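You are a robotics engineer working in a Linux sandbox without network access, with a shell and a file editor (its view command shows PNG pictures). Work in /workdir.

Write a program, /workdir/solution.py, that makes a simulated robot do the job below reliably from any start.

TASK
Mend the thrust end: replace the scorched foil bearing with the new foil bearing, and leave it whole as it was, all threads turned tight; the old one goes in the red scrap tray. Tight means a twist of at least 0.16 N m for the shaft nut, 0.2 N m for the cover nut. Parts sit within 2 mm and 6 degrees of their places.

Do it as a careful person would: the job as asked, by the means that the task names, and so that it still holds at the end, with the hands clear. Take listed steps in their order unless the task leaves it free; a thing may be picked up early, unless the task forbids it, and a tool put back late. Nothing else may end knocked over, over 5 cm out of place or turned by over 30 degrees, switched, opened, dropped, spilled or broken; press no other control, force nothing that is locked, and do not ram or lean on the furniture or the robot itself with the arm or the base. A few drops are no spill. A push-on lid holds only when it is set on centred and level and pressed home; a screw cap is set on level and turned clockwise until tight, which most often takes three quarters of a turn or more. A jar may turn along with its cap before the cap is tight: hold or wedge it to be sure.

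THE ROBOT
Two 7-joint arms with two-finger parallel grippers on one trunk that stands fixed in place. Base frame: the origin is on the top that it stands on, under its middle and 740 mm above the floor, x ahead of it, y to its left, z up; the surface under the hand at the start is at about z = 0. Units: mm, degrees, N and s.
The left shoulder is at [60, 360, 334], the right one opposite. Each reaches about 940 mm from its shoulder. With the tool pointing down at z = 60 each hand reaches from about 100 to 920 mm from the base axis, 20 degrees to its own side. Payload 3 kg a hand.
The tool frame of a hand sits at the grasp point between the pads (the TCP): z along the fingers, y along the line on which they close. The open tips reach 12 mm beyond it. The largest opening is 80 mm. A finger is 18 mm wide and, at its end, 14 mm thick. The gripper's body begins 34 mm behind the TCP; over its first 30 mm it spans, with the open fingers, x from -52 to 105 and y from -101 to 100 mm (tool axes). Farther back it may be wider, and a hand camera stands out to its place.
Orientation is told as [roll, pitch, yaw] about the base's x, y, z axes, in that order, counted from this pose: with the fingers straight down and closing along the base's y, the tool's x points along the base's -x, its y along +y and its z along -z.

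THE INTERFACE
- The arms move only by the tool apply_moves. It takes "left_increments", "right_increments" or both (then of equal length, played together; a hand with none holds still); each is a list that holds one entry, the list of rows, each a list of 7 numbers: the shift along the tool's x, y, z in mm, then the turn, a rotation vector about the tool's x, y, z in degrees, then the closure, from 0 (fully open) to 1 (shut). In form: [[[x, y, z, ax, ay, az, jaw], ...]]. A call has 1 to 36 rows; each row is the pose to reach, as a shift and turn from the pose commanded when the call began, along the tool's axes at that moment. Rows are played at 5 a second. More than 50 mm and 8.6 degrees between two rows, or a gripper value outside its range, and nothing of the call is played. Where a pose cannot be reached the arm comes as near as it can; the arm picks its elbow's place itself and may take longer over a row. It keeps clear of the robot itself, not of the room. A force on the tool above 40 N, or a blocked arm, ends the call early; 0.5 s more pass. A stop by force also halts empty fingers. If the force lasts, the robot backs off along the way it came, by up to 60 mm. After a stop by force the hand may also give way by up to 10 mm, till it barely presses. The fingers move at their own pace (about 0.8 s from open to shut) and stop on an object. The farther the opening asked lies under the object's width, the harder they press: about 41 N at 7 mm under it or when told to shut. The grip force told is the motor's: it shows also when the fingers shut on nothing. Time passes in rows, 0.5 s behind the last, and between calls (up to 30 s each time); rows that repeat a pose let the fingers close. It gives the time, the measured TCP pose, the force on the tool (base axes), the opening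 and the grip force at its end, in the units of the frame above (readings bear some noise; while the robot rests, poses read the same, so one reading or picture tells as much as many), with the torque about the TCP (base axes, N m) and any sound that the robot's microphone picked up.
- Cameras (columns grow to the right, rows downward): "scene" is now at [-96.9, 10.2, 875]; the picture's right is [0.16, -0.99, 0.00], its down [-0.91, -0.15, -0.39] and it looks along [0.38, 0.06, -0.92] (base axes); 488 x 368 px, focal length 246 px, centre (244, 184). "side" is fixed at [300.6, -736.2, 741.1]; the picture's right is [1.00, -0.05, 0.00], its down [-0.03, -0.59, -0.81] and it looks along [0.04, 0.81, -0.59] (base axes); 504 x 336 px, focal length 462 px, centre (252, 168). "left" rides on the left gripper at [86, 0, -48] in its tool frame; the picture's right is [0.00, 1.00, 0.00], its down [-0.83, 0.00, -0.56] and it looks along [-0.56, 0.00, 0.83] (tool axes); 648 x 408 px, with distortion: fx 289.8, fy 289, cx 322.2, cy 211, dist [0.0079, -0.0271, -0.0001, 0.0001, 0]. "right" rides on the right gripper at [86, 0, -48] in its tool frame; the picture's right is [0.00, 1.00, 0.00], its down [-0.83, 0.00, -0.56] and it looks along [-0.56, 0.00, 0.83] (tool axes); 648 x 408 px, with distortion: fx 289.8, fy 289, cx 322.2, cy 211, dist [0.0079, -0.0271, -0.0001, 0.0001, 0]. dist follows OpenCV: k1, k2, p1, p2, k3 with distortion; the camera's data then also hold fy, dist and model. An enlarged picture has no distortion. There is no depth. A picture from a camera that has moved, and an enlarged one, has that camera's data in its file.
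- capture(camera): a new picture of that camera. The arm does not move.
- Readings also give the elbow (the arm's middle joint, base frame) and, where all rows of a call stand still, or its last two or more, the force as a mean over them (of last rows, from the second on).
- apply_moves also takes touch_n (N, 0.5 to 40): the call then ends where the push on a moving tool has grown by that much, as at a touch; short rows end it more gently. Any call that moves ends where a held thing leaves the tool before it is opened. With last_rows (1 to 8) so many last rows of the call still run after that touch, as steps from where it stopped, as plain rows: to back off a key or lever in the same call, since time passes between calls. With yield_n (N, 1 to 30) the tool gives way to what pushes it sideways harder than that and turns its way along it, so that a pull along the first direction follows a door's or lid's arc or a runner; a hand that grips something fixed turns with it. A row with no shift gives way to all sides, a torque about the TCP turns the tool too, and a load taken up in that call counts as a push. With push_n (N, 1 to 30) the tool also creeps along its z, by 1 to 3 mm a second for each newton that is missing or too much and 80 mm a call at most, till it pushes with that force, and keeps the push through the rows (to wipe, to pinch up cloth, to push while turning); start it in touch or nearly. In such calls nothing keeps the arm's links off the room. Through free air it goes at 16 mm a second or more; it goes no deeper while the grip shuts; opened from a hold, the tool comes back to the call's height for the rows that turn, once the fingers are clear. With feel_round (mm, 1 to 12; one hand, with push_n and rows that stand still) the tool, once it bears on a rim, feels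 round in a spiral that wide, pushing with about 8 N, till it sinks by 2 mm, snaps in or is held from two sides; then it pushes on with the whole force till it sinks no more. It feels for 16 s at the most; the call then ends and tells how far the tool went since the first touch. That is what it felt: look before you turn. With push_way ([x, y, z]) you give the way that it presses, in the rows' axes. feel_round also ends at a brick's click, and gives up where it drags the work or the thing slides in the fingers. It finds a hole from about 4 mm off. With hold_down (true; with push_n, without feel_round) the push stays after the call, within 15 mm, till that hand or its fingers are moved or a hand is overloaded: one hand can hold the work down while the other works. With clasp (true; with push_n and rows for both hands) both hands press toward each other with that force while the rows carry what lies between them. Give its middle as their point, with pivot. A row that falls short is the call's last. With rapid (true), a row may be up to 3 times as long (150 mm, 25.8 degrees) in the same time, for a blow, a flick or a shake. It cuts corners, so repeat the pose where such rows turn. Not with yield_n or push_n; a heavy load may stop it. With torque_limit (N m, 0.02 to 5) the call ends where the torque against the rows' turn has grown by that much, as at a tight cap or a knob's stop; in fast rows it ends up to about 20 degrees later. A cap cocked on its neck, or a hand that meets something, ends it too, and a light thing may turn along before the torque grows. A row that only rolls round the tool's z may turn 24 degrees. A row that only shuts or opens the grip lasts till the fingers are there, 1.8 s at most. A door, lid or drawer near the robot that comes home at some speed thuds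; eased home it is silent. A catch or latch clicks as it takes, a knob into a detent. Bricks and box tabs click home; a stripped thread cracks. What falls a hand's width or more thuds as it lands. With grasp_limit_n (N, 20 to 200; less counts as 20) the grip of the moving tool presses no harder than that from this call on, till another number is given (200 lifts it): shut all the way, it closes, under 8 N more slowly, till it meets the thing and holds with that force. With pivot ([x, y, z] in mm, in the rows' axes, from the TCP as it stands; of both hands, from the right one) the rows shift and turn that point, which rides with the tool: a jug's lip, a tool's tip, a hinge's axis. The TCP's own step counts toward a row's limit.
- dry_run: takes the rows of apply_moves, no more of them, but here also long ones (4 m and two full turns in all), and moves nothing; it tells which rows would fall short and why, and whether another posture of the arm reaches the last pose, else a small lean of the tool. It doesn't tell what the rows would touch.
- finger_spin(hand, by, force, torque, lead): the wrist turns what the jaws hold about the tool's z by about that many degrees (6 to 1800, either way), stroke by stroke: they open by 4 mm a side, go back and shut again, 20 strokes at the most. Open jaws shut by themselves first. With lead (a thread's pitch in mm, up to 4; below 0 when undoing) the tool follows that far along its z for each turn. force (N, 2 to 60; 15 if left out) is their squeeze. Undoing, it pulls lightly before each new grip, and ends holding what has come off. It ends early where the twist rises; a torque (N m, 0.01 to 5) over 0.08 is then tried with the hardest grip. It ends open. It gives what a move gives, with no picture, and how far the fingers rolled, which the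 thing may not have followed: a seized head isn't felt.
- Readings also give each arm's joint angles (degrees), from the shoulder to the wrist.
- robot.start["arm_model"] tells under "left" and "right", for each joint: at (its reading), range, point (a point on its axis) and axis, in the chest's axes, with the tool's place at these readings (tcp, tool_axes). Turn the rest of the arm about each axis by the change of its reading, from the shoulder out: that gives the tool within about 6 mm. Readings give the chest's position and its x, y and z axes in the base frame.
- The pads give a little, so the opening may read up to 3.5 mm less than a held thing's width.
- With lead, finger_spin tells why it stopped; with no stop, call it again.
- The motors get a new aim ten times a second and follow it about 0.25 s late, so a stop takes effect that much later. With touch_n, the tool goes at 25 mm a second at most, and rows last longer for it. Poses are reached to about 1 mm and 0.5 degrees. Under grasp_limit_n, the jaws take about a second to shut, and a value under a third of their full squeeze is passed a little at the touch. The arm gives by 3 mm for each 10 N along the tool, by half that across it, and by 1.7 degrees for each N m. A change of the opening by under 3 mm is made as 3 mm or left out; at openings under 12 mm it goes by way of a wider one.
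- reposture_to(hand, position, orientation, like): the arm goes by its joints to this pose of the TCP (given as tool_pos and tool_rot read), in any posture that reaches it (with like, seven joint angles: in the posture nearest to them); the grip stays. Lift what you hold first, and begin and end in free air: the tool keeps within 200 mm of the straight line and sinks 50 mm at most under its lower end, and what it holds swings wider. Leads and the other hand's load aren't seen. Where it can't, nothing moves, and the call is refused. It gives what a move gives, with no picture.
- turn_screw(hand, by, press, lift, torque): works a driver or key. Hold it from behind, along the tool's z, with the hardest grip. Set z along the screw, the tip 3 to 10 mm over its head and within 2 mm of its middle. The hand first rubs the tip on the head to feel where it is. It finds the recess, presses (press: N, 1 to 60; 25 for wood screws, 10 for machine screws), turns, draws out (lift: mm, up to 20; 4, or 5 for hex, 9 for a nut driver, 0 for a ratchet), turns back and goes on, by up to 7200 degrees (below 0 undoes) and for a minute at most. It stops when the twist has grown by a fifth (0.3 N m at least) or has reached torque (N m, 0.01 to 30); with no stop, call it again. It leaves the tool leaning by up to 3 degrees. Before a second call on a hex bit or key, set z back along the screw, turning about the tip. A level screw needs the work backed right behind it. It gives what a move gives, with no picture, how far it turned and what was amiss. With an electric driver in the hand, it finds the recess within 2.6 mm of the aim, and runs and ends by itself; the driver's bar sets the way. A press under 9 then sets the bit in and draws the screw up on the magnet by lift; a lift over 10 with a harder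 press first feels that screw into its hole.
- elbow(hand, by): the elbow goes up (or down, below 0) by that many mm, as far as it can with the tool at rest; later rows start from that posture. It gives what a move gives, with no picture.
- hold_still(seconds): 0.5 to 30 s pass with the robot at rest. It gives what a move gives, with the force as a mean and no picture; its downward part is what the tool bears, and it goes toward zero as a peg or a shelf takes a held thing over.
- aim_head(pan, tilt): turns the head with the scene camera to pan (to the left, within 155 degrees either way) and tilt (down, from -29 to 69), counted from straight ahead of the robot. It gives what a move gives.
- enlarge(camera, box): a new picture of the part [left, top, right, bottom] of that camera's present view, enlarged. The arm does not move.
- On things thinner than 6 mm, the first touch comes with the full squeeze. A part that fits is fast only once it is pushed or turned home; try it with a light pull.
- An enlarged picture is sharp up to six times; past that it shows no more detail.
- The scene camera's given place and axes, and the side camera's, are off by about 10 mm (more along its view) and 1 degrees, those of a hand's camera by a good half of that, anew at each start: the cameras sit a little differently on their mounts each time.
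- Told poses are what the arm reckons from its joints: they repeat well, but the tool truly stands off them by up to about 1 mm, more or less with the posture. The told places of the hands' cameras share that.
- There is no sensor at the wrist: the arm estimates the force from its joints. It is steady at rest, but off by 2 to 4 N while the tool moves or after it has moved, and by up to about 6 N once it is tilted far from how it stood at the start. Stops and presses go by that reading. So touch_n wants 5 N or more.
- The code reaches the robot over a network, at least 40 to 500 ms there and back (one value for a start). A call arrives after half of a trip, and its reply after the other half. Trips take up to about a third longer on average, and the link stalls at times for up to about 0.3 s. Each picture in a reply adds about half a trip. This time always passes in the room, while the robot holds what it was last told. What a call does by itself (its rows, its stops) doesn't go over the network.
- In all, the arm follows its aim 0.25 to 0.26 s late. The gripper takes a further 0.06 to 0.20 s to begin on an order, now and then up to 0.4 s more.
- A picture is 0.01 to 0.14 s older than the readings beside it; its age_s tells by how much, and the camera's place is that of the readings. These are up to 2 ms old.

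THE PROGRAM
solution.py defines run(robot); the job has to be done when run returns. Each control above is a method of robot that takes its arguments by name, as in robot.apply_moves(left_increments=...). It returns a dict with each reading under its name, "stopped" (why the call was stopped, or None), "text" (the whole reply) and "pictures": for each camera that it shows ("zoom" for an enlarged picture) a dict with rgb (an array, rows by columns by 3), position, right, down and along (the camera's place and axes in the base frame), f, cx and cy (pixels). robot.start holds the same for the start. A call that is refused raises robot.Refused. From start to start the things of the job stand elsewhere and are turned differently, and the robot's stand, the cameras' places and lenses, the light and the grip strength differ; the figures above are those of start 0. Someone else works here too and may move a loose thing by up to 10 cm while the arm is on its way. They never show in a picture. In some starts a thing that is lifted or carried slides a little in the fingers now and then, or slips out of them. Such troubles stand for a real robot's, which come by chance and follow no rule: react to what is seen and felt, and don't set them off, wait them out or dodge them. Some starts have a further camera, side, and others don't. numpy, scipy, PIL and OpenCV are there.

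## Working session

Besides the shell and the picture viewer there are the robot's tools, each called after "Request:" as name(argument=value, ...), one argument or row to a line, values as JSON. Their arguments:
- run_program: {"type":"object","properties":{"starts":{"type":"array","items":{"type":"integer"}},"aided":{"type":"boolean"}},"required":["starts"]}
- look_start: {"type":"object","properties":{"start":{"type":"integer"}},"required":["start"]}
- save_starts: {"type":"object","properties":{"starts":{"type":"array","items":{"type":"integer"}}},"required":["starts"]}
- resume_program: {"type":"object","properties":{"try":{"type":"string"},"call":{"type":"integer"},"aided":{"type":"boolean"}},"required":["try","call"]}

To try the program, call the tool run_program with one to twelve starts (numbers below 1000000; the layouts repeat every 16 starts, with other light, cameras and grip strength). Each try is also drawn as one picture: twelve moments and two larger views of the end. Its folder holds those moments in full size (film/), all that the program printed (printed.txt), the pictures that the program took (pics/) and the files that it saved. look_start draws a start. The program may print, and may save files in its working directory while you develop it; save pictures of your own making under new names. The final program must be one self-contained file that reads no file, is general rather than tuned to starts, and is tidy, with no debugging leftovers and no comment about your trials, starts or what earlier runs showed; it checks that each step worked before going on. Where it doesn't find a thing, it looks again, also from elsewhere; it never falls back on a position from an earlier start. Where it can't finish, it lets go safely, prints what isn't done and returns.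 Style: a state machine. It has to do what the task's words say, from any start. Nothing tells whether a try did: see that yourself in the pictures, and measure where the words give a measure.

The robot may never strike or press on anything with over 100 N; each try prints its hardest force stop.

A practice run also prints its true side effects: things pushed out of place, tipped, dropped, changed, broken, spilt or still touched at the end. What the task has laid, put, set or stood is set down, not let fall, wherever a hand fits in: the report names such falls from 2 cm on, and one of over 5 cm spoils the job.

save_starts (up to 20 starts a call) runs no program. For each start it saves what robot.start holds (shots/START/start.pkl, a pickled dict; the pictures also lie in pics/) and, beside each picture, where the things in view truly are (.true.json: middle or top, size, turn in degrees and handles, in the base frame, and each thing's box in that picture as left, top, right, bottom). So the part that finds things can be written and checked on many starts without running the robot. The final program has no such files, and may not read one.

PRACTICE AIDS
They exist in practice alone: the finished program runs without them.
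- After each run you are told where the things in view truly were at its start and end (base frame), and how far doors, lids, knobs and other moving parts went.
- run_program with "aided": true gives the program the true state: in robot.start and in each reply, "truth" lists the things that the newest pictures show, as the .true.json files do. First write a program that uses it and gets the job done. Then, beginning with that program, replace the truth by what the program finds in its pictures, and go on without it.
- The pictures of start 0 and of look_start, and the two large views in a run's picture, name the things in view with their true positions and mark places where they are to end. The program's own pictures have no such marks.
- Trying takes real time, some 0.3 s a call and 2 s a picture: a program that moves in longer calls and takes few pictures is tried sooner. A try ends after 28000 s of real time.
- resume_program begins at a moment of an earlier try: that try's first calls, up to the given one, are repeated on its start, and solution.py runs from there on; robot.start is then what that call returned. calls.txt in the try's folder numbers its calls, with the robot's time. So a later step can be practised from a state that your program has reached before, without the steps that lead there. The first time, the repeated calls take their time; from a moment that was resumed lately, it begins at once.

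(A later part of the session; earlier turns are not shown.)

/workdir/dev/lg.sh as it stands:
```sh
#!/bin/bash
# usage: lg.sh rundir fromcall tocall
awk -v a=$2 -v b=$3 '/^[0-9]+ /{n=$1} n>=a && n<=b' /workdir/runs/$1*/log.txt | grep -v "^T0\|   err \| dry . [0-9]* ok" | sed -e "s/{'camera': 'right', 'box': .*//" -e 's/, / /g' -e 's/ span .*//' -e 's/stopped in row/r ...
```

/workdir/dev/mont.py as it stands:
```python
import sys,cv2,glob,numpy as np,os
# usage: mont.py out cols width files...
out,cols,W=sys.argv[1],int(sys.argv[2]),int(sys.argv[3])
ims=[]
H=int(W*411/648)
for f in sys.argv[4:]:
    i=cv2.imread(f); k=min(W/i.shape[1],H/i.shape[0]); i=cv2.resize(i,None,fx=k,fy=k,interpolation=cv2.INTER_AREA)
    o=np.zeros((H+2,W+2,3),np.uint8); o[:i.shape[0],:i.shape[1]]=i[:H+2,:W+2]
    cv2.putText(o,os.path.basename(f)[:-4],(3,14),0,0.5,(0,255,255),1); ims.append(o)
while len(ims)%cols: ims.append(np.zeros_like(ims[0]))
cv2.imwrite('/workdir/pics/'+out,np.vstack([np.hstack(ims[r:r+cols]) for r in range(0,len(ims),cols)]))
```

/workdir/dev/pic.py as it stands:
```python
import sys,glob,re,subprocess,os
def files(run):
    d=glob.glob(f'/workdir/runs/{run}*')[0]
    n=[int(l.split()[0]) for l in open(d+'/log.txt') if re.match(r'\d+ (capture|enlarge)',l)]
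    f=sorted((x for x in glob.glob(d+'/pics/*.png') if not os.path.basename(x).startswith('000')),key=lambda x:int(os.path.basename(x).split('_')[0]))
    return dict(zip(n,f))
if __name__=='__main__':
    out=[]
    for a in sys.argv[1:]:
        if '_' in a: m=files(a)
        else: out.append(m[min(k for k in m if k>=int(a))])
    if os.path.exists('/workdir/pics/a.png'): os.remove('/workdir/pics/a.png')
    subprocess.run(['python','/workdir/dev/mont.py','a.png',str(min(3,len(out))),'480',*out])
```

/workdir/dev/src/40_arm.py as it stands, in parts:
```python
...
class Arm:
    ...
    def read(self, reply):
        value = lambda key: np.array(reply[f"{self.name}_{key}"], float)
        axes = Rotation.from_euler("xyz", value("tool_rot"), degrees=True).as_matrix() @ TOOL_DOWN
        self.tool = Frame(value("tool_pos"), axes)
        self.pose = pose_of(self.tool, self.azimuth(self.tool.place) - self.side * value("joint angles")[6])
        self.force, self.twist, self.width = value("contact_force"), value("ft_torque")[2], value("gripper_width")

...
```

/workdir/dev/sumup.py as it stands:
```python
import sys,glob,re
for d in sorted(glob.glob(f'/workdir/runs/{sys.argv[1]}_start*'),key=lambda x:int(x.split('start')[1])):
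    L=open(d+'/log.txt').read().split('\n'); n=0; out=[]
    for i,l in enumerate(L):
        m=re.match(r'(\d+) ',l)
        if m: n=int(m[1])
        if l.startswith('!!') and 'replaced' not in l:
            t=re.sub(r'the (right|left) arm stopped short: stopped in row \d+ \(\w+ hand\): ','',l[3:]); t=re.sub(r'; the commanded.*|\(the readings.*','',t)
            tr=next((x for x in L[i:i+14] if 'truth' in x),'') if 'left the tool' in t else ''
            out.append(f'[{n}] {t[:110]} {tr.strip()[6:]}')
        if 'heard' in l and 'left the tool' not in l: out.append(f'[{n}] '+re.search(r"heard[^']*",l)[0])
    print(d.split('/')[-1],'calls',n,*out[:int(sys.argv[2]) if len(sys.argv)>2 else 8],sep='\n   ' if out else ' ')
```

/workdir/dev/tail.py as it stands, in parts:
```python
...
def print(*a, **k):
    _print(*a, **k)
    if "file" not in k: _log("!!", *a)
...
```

```bash
cd /workdir; python dev/sumup.py 020 3 | cut -c1-150 | head -40; n=$(grep -m1 -B12 "^!! seat" runs/020_start3/log.txt | grep -m1 "^[0-9]" | cut -d' ' -f1); dev/lg.sh 020_start3 $((n-12)) $((n+8)) 200
```

```text
020_start1
   calls
   278
   [170] stow (shaft nut): the held thing left the tool shaft nut [293.0, -108.0, 8.0] [0.0, 15.0] yaw -178.0 tilt 180
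   [229] seat (new bearing): it sank and bears again, or is held from two sides 
   [238] seat (new bearing): it sank and bears again, or is held from two sides 
020_start2
   calls
   303
   [219] the new bearing is not where it was 
   [241] seat (new bearing): it sank and bears again, or is held from two sides 
   [250] seat (new bearing): it sank and bears again, or is held from two sides 
020_start3
   calls
   291
   [244] seat (new bearing): it sank and bears again, or is held from two sides 
   [253] seat (new bearing): it sank and bears again, or is held from two sides 
   [262] seat (new bearing): it sank and bears again, or is held from two sides 
020_start4
   calls
   298
   [226] the new bearing is not where it was 
   [248] seat (new bearing): it sank and bears again, or is held from two sides 
   [257] seat (new bearing): it sank and bears again, or is held from two sides 
020_start5
   calls
   438
   [234] seat (new bearing): it sank and bears again, or is held from two sides 
   [243] seat (new bearing): it sank and bears again, or is held from two sides 
020_start6
   calls
   426
   [304] fetch (cover): the force on the tool passed its limit at 51 N  
020_start7
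   calls
   214
   [193] stow (runner): the force on the tool passed its limit at 48 N  
   [197] stow (runner): the force on the tool passed its limit at 40 N  
   [201] stow (runner): the force on the tool passed its limit at 48 N  
020_start8
226 t=531.2 r n=5 p [251.4 291.7 83.5] [0.0 -0.1 148.7] F [0.2 -0.5 0.2] Tz -0.26 w 56.7 g 0.0 
227 enlarge 
 truth scorched foil bearing [251.0 292.0 19.0] [4.0 34.0] yaw -71.0 tilt 0
 fit OLD_BEARING [252.27 291.72 4. ] yaw 148.7 tilt 0.0 score 0.52 moved [ 0.75 -0.22 0. ]
== FETCH new bearing t 531.2 real 570
228 t=533.8 r n=2 p [251.4 291.7 83.4] [0.0 -0.1 148.7] F [0.2 -0.7 0.4] Tz -0.27 w 61.6 g 0.1 
230 t=537.1 r n=9 p [248.4 130.9 120.1] [-0.1 0.0 134.0] F [-0.9 1.1 3.2] Tz -0.04 w 61.6 g 0.0 
231 enlarge 
 truth new foil bearing [248.0 129.0 15.0] [0.0 30.0] yaw 146.0 tilt 0
 fit NEW_BEARING [248.79 129.67 0. ] yaw 0.0 tilt 0.0 score 0.62 moved [ 0.16 -1.14 0. ]
232 t=539.8 r n=4 p [248.9 130.1 55.9] [-0.1 0.0 134.0] F [-0.3 0.3 1.7] Tz -0.07 w 61.6 g 0.1 
233 enlarge 
 truth new foil bearing [248.0 129.0 15.0] [0.0 30.0] yaw 146.0 tilt 0
 fit NEW_BEARING [248.94 129.32 0. ] yaw 0.0 tilt 0.0 score 0.56 moved [ 0.16 -0.35 0. ]
234 t=542.1 r n=2 p [249.2 129.2 56.1] [-0.1 0.0 134.0] F [-1.0 -0.2 1.4] Tz -0.04 w 61.6 g 0.1 
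235 t=545.5 r n=11 {'touch_n': 8} p [248.7 129.1 30.8] [-0.1 0.0 134.0] F [0.1 0.0 1.7] Tz 0.14 w 61.6 g 0.0 
236 t=547.6 r n=2 p [248.6 129.2 30.9] [0.0 0.0 134.0] F [0.4 0.6 1.7] Tz 0.13 w 48.9 g 36.8 
237 t=549.5 r n=4 p [249.0 129.1 45.7] [0.0 0.0 134.0] F [0.1 0.1 -3.2] Tz -0.16 w 48.9 g 37.2 
== SEAT new bearing t 549.5 real 585
239 t=554.5 r n=16 p [260.8 -29.6 164.2] [0.1 0.1 130.2] F [-2.3 -0.1 -1.6] Tz 0.12 w 48.9 g 36.7 
240 enlarge 
 truth new foil bearing [260.0 -29.0 148.0] [133.0 163.0] yaw 142.0 tilt 0
 fit NEW_BEARING [260.42 -28.75 132.68] yaw 130.2 tilt 0.2 score 0.56 moved [-1.1 0.01 0.62]
 fit NEW_BEARING [260.64 -28.99 132.81] yaw 130.2 tilt 0.1 score 0.55 moved [-0.77 0. 0.49]
241 t=557.1 r n=3 p [261.1 -29.8 153.8] [0.2 0.1 130.1] F [-1.0 2.0 -0.9] Tz -0.11 w 48.9 g 37.0 
242 t=565.4 r n=36 {'touch_n': 8} p [260.5 -30.1 103.6] [0.2 0.1 130.2] F [-2.0 1.2 -0.3] Tz 0.19 w 48.9 g 37.2 
243 t=567.9 r n=17 {'touch_n': 8} p [260.9 -30.2 96.5] [0.1 0.1 130.2] F [-1.1 2.3 -4.6] Tz 0.01 w 48.9 g 36.8 ["row 8 TOUCH
244 t=574.1 r n=2 {'push_n': 12 'feel_round': 3} p [261.3 -29.9 92.8] [0.8 -0.2 129.9] F [0.1 4.6 -3.1] Tz -0.06 w 48.9 g 37.2 ['the right tool went since the first touch: [0.1 -0.2 -2.7]' 'row 2 it s
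!! seat (new bearing): the right arm stopped short: row 2 it sank and bears again or is held from two sides
== RECOVER new bearing t 574.1 real 616
245 t=575.6 r n=0 {'seconds': 0.5} p [261.3 -29.9 92.8] [0.8 -0.2 129.9] F [0.1 4.4 -3.5] Tz -0.05 w 48.9 g 36.5 
246 t=578.3 r n=8 p [261.1 -29.9 166.3] [0.8 -0.2 129.9] F [0.1 0.9 -1.5] Tz -0.12 w 48.9 g 36.9 
== SEAT new bearing t 578.3 real 621
```

View /workdir/runs/020_start7/film.png

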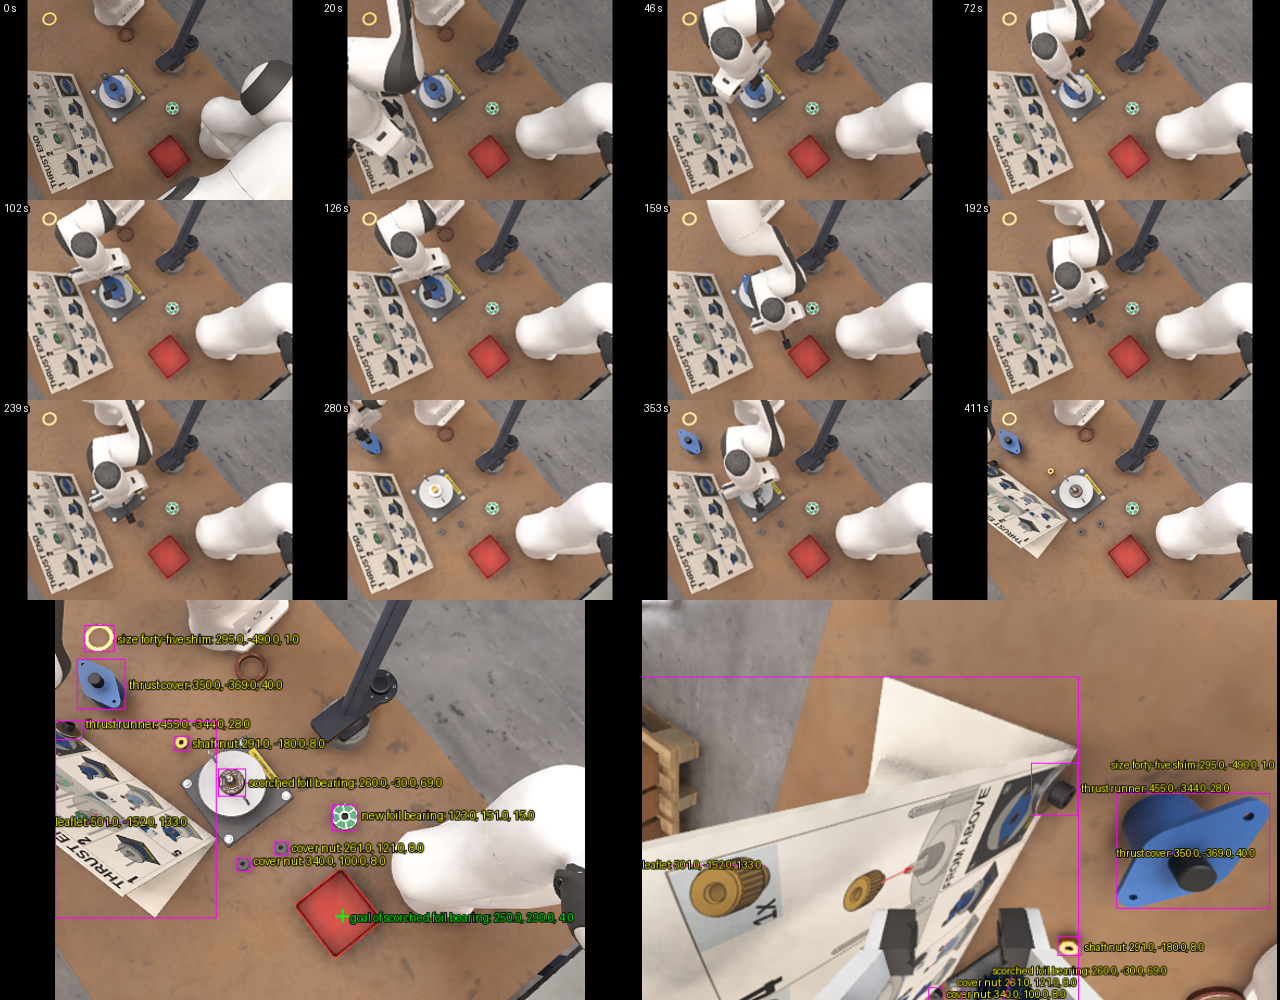

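```bash
cd /workdir; dev/lg.sh 020_start7 186 200 150 | grep -v truth; echo; dev/lg.sh 020_start6 300 322 150 | grep -v "truth cover nut"; python dev/pic.py 020_start7 182 194 020_start6 255 290 305 420
```

```text
186 t=374.8 r n=2 p [290.4 -181.1 63.5] [-0.1 0.2 -36.7] F [-0.2 -0.6 -1.7] Tz 0.02 w 39.8 g 0.0 
187 t=378.9 r n=17 p [259.5 -29.5 138.7] [0.1 0.0 50.0] F [0.8 0.1 0.4] Tz 0.01 w 39.8 g 0.0 
188 enlarge 
 fit RUNNER [259.51 -29.75 83.46] yaw -90.0 tilt 0.0 score 0.49 moved [0. 0.05 0.54]
189 t=382.5 r n=14 {'touch_n': 8} p [259.7 -29.6 103.9] [0.1 0.0 50.0] F [0.7 -0.6 0.8] Tz 0.0 w 39.8 g 0.0 
190 t=383.9 r n=2 p [259.7 -29.6 103.8] [0.1 0.0 50.0] F [0.7 -0.1 0.3] Tz -0.03 w 23.4 g 40.3 
191 t=386.5 r n=10 p [259.4 -29.6 145.5] [0.1 0.0 50.0] F [0.8 0.2 -1.8] Tz 0.03 w 23.4 g 40.4 
== STOW runner t 386.5 real 422
193 t=390.4 r n=24 p [462.9 -237.9 226.2] [-4.1 0.6 102.9] F [1.1 -0.5 0.5] Tz -0.12 w 23.8 g 40.4 ['row 16 the force on the tool passed its limit at 
!! stow (runner): the right arm stopped short: row 16 the force on the tool passed its limit at 48 N (the readings are from after the stop)
== RECOVER runner t 390.4 real 427
194 t=391.6 r n=0 {'seconds': 0.5} p [462.7 -237.6 226.6] [-4.1 0.6 102.8] F [0.3 -1.1 -0.4] Tz -0.09 w 23.8 g 40.6 
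195 t=392.6 r n=2 p [462.6 -237.6 227.1] [-3.9 0.6 102.8] F [0.1 -0.7 -1.9] Tz 0.01 w 23.8 g 40.0 
== STOW runner t 392.6 real 430
197 t=394.1 r n=12 p [467.2 -243.4 225.5] [-4.9 1.2 104.4] F [0.1 0.0 -1.1] Tz -0.13 w 23.4 g 40.1 ['row 4 the force on the tool passed its limit at 4
!! stow (runner): the right arm stopped short: row 4 the force on the tool passed its limit at 40 N (the readings are from after the stop)
== RECOVER runner t 394.1 real 432
198 t=395.2 r n=0 {'seconds': 0.5} p [467.1 -243.3 225.5] [-4.9 1.2 104.4] F [0.0 -0.3 -1.4] Tz -0.15 w 23.4 g 40.1 
199 t=396.2 r n=2 p [467.0 -243.4 226.6] [-4.8 1.2 104.4] F [-0.5 -0.6 -1.8] Tz -0.09 w 23.4 g 39.9 
== STOW runner t 396.2 real 435

300 t=643.3 r n=15 p [260.0 -29.5 118.8] [0.0 -0.1 -106.1] F [-0.7 0.8 -0.9] Tz -0.23 w 34.0 g 0.1 
301 enlarge 
 truth shaft nut [260.0 -30.0 112.0] [104.0 119.0] yaw 102.0 tilt 0
 fit SHAFT_NUT [259.86 -29.38 104.26] yaw -89.6 tilt 0.0 score 0.58 moved [-0. 0.13 -1.01]
== FETCH cover t 643.3 real 713
302 t=645.1 r n=2 p [260.0 -29.4 118.8] [0.0 -0.1 -106.2] F [-0.8 0.8 -0.9] Tz -0.21 w 41.9 g 0.1 
304 t=650.2 r n=26 p [447.6 -391.3 224.8] [-6.8 0.0 118.0] F [-1.5 0.2 -0.6] Tz -0.07 w 41.9 g 0.1 ['row 21 the force on the tool passed its limit at 
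!! fetch (cover): the right arm stopped short: row 21 the force on the tool passed its limit at 51 N (the readings are from after the stop)
== RECOVER cover t 650.2 real 718
305 t=651.5 r n=0 {'seconds': 0.5} p [447.6 -390.8 225.3] [-5.3 0.1 118.0] F [-1.2 1.6 -0.6] Tz -0.05 w 41.9 g 0.0 
306 t=652.8 r n=2 p [447.6 -390.8 225.3] [-5.3 0.1 118.0] F [-1.2 1.6 -0.7] Tz -0.04 w 47.8 g 0.0 
307 t=654.0 r n=2 p [447.5 -390.6 226.3] [-5.3 0.1 118.0] F [-0.7 1.8 -0.7] Tz -0.05 w 47.8 g 0.1 
== SEARCH cover t 654.0 real 720
308 t=655.3 r n=2 p [447.5 -390.6 226.3] [-5.3 0.1 118.0] F [-0.8 1.9 -0.7] Tz -0.06 w 41.9 g 0.0 
310 t=660.0 r n=18 p [340.1 -526.2 284.9] [-0.2 1.5 25.3] F [-0.3 0.6 -1.2] Tz 0.0 w 41.9 g 0.0 
311 capture {'camera': 'right'}
 truth thrust cover [420.0 -490.0 40.0] [0.0 80.0] yaw -95.0 tilt 0
312 enlarge 
 truth thrust cover [420.0 -490.0 40.0] [0.0 80.0] yaw -95.0 tilt 0
 fit COVER [ 420.35 -488.94 0. ] yaw 13.1 tilt 0.0 score 0.29 moved [ 0.35 -1.44 0. ]
 fit COVER [ 420.35 -488.95 -0. ] yaw 13.1 tilt 0.0 score 0.29 moved [ 0. -0.01 -0. ]
== FETCH cover t 660.0 real 725
313 t=662.2 r n=2 p [340.1 -526.2 284.8] [-0.2 1.5 25.3] F [-0.4 0.5 -1.2] Tz -0.01 w 41.9 g 0.1 
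315 t=665.1 r n=9 p [420.2 -489.0 163.2] [0.1 0.4 15.3] F [-0.6 0.0 -1.2] Tz -0.06 w 41.9 g 0.0 
316 enlarge 
 truth thrust cover [420.0 -490.0 40.0] [0.0 80.0] yaw -95.0 tilt 0
 fit COVER [ 420.41 -489.14 0. ] yaw 15.0 tilt 0.0 score 0.28 moved [ 0.06 -0.18 0. ]
317 t=667.2 r n=4 p [419.4 -489.5 98.2] [0.1 0.4 15.3] F [-0.5 0.8 -2.4] Tz -0.14 w 41.9 g 0.1 
318 enlarge 
 truth thrust cover [420.0 -490.0 40.0] [0.0 80.0] yaw -95.0 tilt 0
 fit COVER [ 420.59 -489.08 0. ] yaw 13.1 tilt 0.0 score 0.31 moved [0.18 0.06 0. ]
319 t=668.8 r n=2 p [420.3 -488.4 98.1] [-0.1 -0.1 15.3] F [-0.5 1.3 -1.6] Tz -0.16 w 41.9 g 0.1 
320 t=671.7 r n=11 {'touch_n': 8} p [420.5 -488.7 72.8] [-0.1 -0.1 15.3] F [-0.5 0.7 -0.7] Tz -0.12 w 41.9 g 0.1 
321 t=673.1 r n=2 p [420.4 -488.8 72.8] [-0.1 -0.1 15.3] F [-0.1 -0.3 -0.7] Tz -0.12 w 25.9 g 38.1 
322 t=674.6 r n=4 p [420.2 -489.2 87.4] [-0.1 -0.1 15.3] F [-0.5 1.3 -4.2] Tz -0.16 w 25.9 g 38.2 
== SEAT cover t 674.6 real 735Traceback (most recent call last):
  File "/workdir/dev/pic.py", line 11, in <module>
    else: out.append(m[min(k for k in m if k>=int(a))])
                       ~~~^^^^^^^^^^^^^^^^^^^^^^^^^^^
ValueError: min() iterable argument is empty
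```

View /workdir/runs/020_start6/film.png

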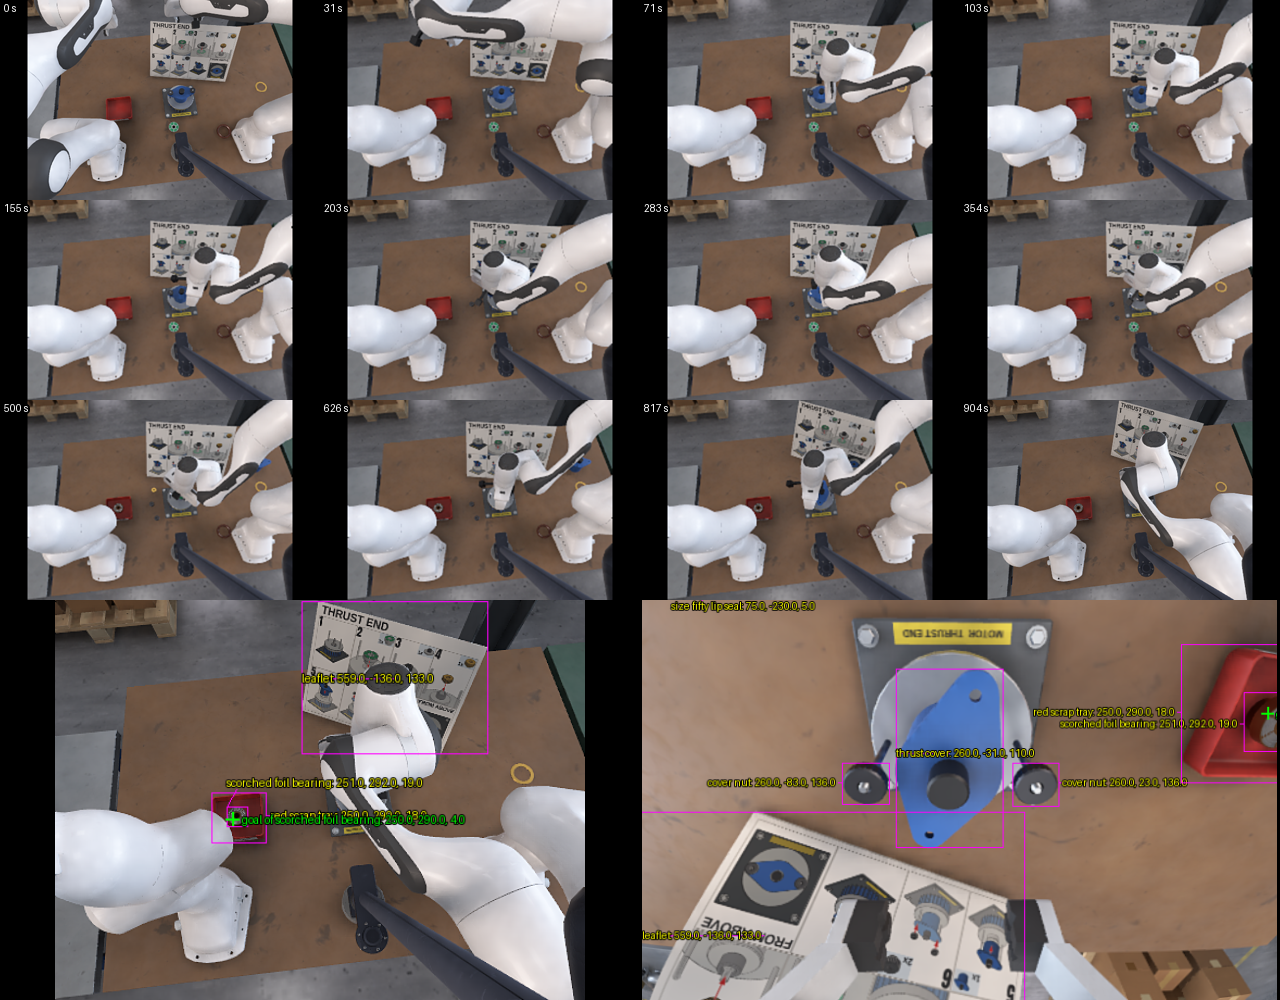

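```bash
cd /workdir; sed -i "s/print(d.split('\/')\[-1\],'calls',n,/print(d.split('\/')[-1]+f' calls {n}',/" dev/sumup.py; n=$(grep -m1 -B3 "^!! stow" runs/020_start8/log.txt | grep -m1 "^[0-9]" | cut -d' ' -f1); dev/lg.sh 020_start8 $((n-20)) $((n+1)) 150 | grep -v "truth cover nut .229"; echo; grep -A4 "feel_round" runs/020_start5/log.txt | grep feel_round | cut -c1-130; dev/lg.sh 020_start5 244 256 140 | grep -v truth; echo; dev/lg.sh 020_start2 250 260 140
```

```text
== SURVEY t 0 real 0
1 t=6.5 l n=29 p [-79.9 881.1 500.8] [0.0 -0.2 59.9] F [0.2 -1.6 -0.5] Tz -0.15 w 80.0 g 0.0 

234 t=485.9 r n=2 {'push_n': 12, 'feel_round': 3} p [309.6, 19.5, 89.9] [-0.1, 0.5, 50.6] F [-0.1, 0.5, -0.6] Tz 0.14 w 49.0 g 39.
243 t=510.4 r n=2 {'push_n': 12, 'feel_round': 3} p [309.7, 18.8, 90.5] [0.4, -0.4, 51.2] F [-1.4, 0.9, -0.5] Tz 0.02 w 49.0 g 39.
244 t=511.6 r n=0 {'seconds': 0.5} p [309.7 18.8 90.5] [0.4 -0.4 51.2] F [-1.5 0.8 -1.3] Tz 0.03 w 49.0 g 39.3 
245 t=513.9 r n=8 p [309.7 18.6 165.6] [0.4 -0.4 51.2] F [-0.4 1.8 -1.4] Tz -0.12 w 49.0 g 39.2 
== SEAT new bearing t 513.9 real 569
247 t=515.4 r n=3 p [309.9 19.4 163.8] [0.2 0.0 50.2] F [-0.3 1.5 -1.0] Tz 0.05 w 49.0 g 39.2 
248 enlarge 
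 fit NEW_BEARING [309.64 19.99 132.52] yaw 50.2 tilt 0.5 score 0.44 moved [-0.53 -0.19 0.48]
 fit NEW_BEARING [309.41 19.72 132.64] yaw 50.2 tilt 0.3 score 0.44 moved [-0.17 -0.18 0.36]
249 t=517.1 r n=3 p [309.8 19.3 153.3] [0.2 0.0 50.2] F [-1.3 1.3 0.3] Tz -0.02 w 49.0 g 39.2 
250 t=525.0 r n=36 {'touch_n': 8} p [310.2 19.1 102.8] [-0.2 -0.1 50.1] F [-0.4 0.2 0.8] Tz -0.01 w 49.0 g 39.7 
251 t=529.0 r n=17 {'touch_n': 8} p [310.1 19.4 84.8] [0.0 -0.2 50.3] F [-0.3 1.4 0.1] Tz 0.08 w 49.0 g 39.0 ["row 16 TOUCH
252 t=530.4 r n=2 p [310.1 19.5 84.8] [0.0 -0.2 50.3] F [-0.1 0.9 2.7] Tz 0.06 w 62.0 g 0.0 
253 t=532.1 r n=5 p [309.6 19.5 109.5] [0.0 -0.2 50.3] F [-0.3 0.7 -1.0] Tz 0.05 w 62.0 g 0.1 
254 enlarge 
 fit NEW_BEARING [309.67 19.52 54.17] yaw -89.9 tilt 0.0 score 0.34 moved [ 0. -0.38 1.83]
== FETCH runner t 532.1 real 590
255 t=534.0 r n=2 p [309.6 19.6 109.4] [0.0 -0.2 50.3] F [-0.2 0.9 -0.9] Tz 0.06 w 40.0 g 0.0 

250 t=524.8 r n=2 {'push_n': 12 'feel_round': 3} p [261.3 -32.1 94.5] [0.6 -0.6 131.4] F [-0.6 1.7 -4.0] Tz -0.08 w 48.6 g 40.0 ['the right 
!! seat (new bearing): the right arm stopped short: row 2 it sank and bears again or is held from two sides
== RECOVER new bearing t 524.8 real 604
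251 t=526.0 r n=0 {'seconds': 0.5} p [261.3 -32.1 94.5] [0.6 -0.6 131.4] F [-0.8 2.0 -4.7] Tz -0.15 w 48.6 g 40.3 
252 t=527.3 r n=8 p [261.0 -31.5 125.3] [0.4 -0.5 131.4] F [-1.0 0.3 -1.0] Tz -0.19 w 7.3 g 42.0 ['row 4 the held thing left the tool
!! recover (new bearing): the right arm stopped short: row 4 the held thing left the tool
== RECOVER new bearing t 527.3 real 607
253 t=528.5 r n=0 {'seconds': 0.5} p [261.0 -31.5 125.3] [0.4 -0.5 131.4] F [-1.0 -1.5 -0.2] Tz -0.12 w 7.3 g 42.0 
254 t=530.2 r n=2 p [261.0 -31.5 125.2] [0.4 -0.5 131.4] F [-0.8 -0.9 -1.1] Tz -0.19 w 62.6 g 0.0 
255 t=531.4 r n=2 p [260.9 -31.5 130.1] [0.4 -0.5 131.4] F [-2.0 -0.9 -1.4] Tz -0.16 w 62.6 g 0.1 
== SEARCH new bearing t 531.4 real 609
256 t=532.5 r n=2 p [260.9 -31.5 130.1] [0.4 -0.5 131.4] F [-2.0 -0.9 -1.3] Tz -0.15 w 62.6 g 0.1 
257 t=536.6 r n=17 p [260.2 -30.6 204.9] [0.1 -0.1 33.9] F [-1.5 -0.9 -1.1] Tz -0.29 w 62.6 g 0.0 
258 enlarge 
 truth new foil bearing [260.0 -30.0 78.0] [62.0 93.0] yaw -37.0 tilt 1
259 t=542.2 r n=23 p [260.0 -30.8 205.1] [0.3 -0.1 173.5] F [-1.0 -1.4 1.1] Tz -0.21 w 62.6 g 0.0 
260 enlarge 
 truth new foil bearing [260.0 -30.0 78.0] [62.0 93.0] yaw -37.0 tilt 1
 fit NEW_BEARING [259.54 -31.51 62.19] yaw -89.9 tilt 0.0 score 0.39 moved [ -0.48 -0.81 -23.21]
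== LIFT_OFF new bearing t 542.2 real 618
```

```bash
cd /workdir; cat > dev/tight.py <<'EOF'
import sys,glob,re
for d in sorted(glob.glob(f'/workdir/runs/{sys.argv[1]}_start*'),key=lambda x:int(x.split('start')[1])):
    T=open(d+'/log.txt').read()
    for blk in T.split('\n== '):
        if blk.startswith('TIGHTEN'):
            z=[float(m) for m in re.findall(r'fit \w+ \[\s*\S+\s+\S+\s+([\d.]+)',blk)]
            tz=re.findall(r'n=1\d .* Tz (\S+) w \S+ g (\S+)',blk); y=re.findall(r'truth (?:cover|shaft) nut \[(\S+), (\S+), (1\d\d)\S+ .* yaw (\S+)',blk)
            print(d.split('_')[-1],blk.split(' t ')[0][8:13],'z',' '.join(f'{v:.1f}' for v in z),'| Tz',' '.join(t for t,g in tz[-6:]),'g',tz[-2][1] if len(tz)>1 else '','yaw',[a[3] for a in y[-4:]])
EOF
python dev/tight.py 020; python - <<'EOF'
import re,glob
for d in sorted(glob.glob('/workdir/runs/0[12][90]_start*')):
    T=open(d+'/log.txt').read()
    m=re.findall(r'fit (\w+) .* tilt (\S+) score (\S+) moved \[(.*)\] span \[4, 0.5, 6, 0, 10',T)
    print(d[-7:],len(m),'big:',[(a[0],a[1],a[2],a[3]) for a in m if float(a[1])>2.5 or max(abs(float(x)) for x in a[3].split())>1.8][:5], re.findall(r'CAL.*miss (\S+)',T))
EOF
```

```text
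start5 shaft z 110.5 109.4 108.3 107.1 106.4 105.4 104.3 103.8 104.0 | Tz 0.01 -0.08 0.04 -0.11 0.16 -0.01 g 39.5 yaw ['28.0', '88.0', '28.0', '28.0']
start5 right z 133.1 132.2 131.4 130.3 129.8 128.8 127.7 127.3 127.6 | Tz -0.07 -0.09 0.07 -0.13 0.2 -0.06 g 39.3 yaw ['-20.0', '40.0', '-135.0', '-144.0']
start5 left  z 132.7 132.1 131.5 130.3 129.6 128.7 128.1 128.2 | Tz 0.09 0.01 0.1 0.01 0.2 -0.07 g 39.0 yaw ['-98.0', '-143.0', '-142.0', '-143.0']
start6 shaft z 110.8 109.5 108.2 107.4 106.6 105.3 104.1 104.3 | Tz -0.08 -0.03 -0.15 -0.21 0.14 -0.23 g 37.9 yaw ['41.0', '101.0', '161.0', '102.0']
start6 right z 132.7 132.2 131.2 130.5 129.5 129.0 128.0 128.0 | Tz -0.14 -0.09 0.0 -0.07 0.26 0.04 g 38.8 yaw ['19.0', '79.0', '139.0', '78.0']
start6 left  z 132.8 131.9 131.3 130.4 129.6 128.8 127.7 127.7 | Tz -0.1 -0.09 -0.14 0.01 0.15 -0.12 g 37.6 yaw ['151.0', '78.0', '90.0', '78.0']
start8 shaft z 110.1 109.4 108.1 107.2 106.0 105.0 104.0 103.8 103.8 | Tz -0.02 -0.1 -0.01 -0.05 0.18 -0.1 g 45.2 yaw ['56.0', '117.0', '53.0', '53.0']Traceback (most recent call last):
  File "<stdin>", line 3, in <module>
FileNotFoundError: [Errno 2] No such file or directory: '/workdir/runs/010_start0/log.txt'
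```

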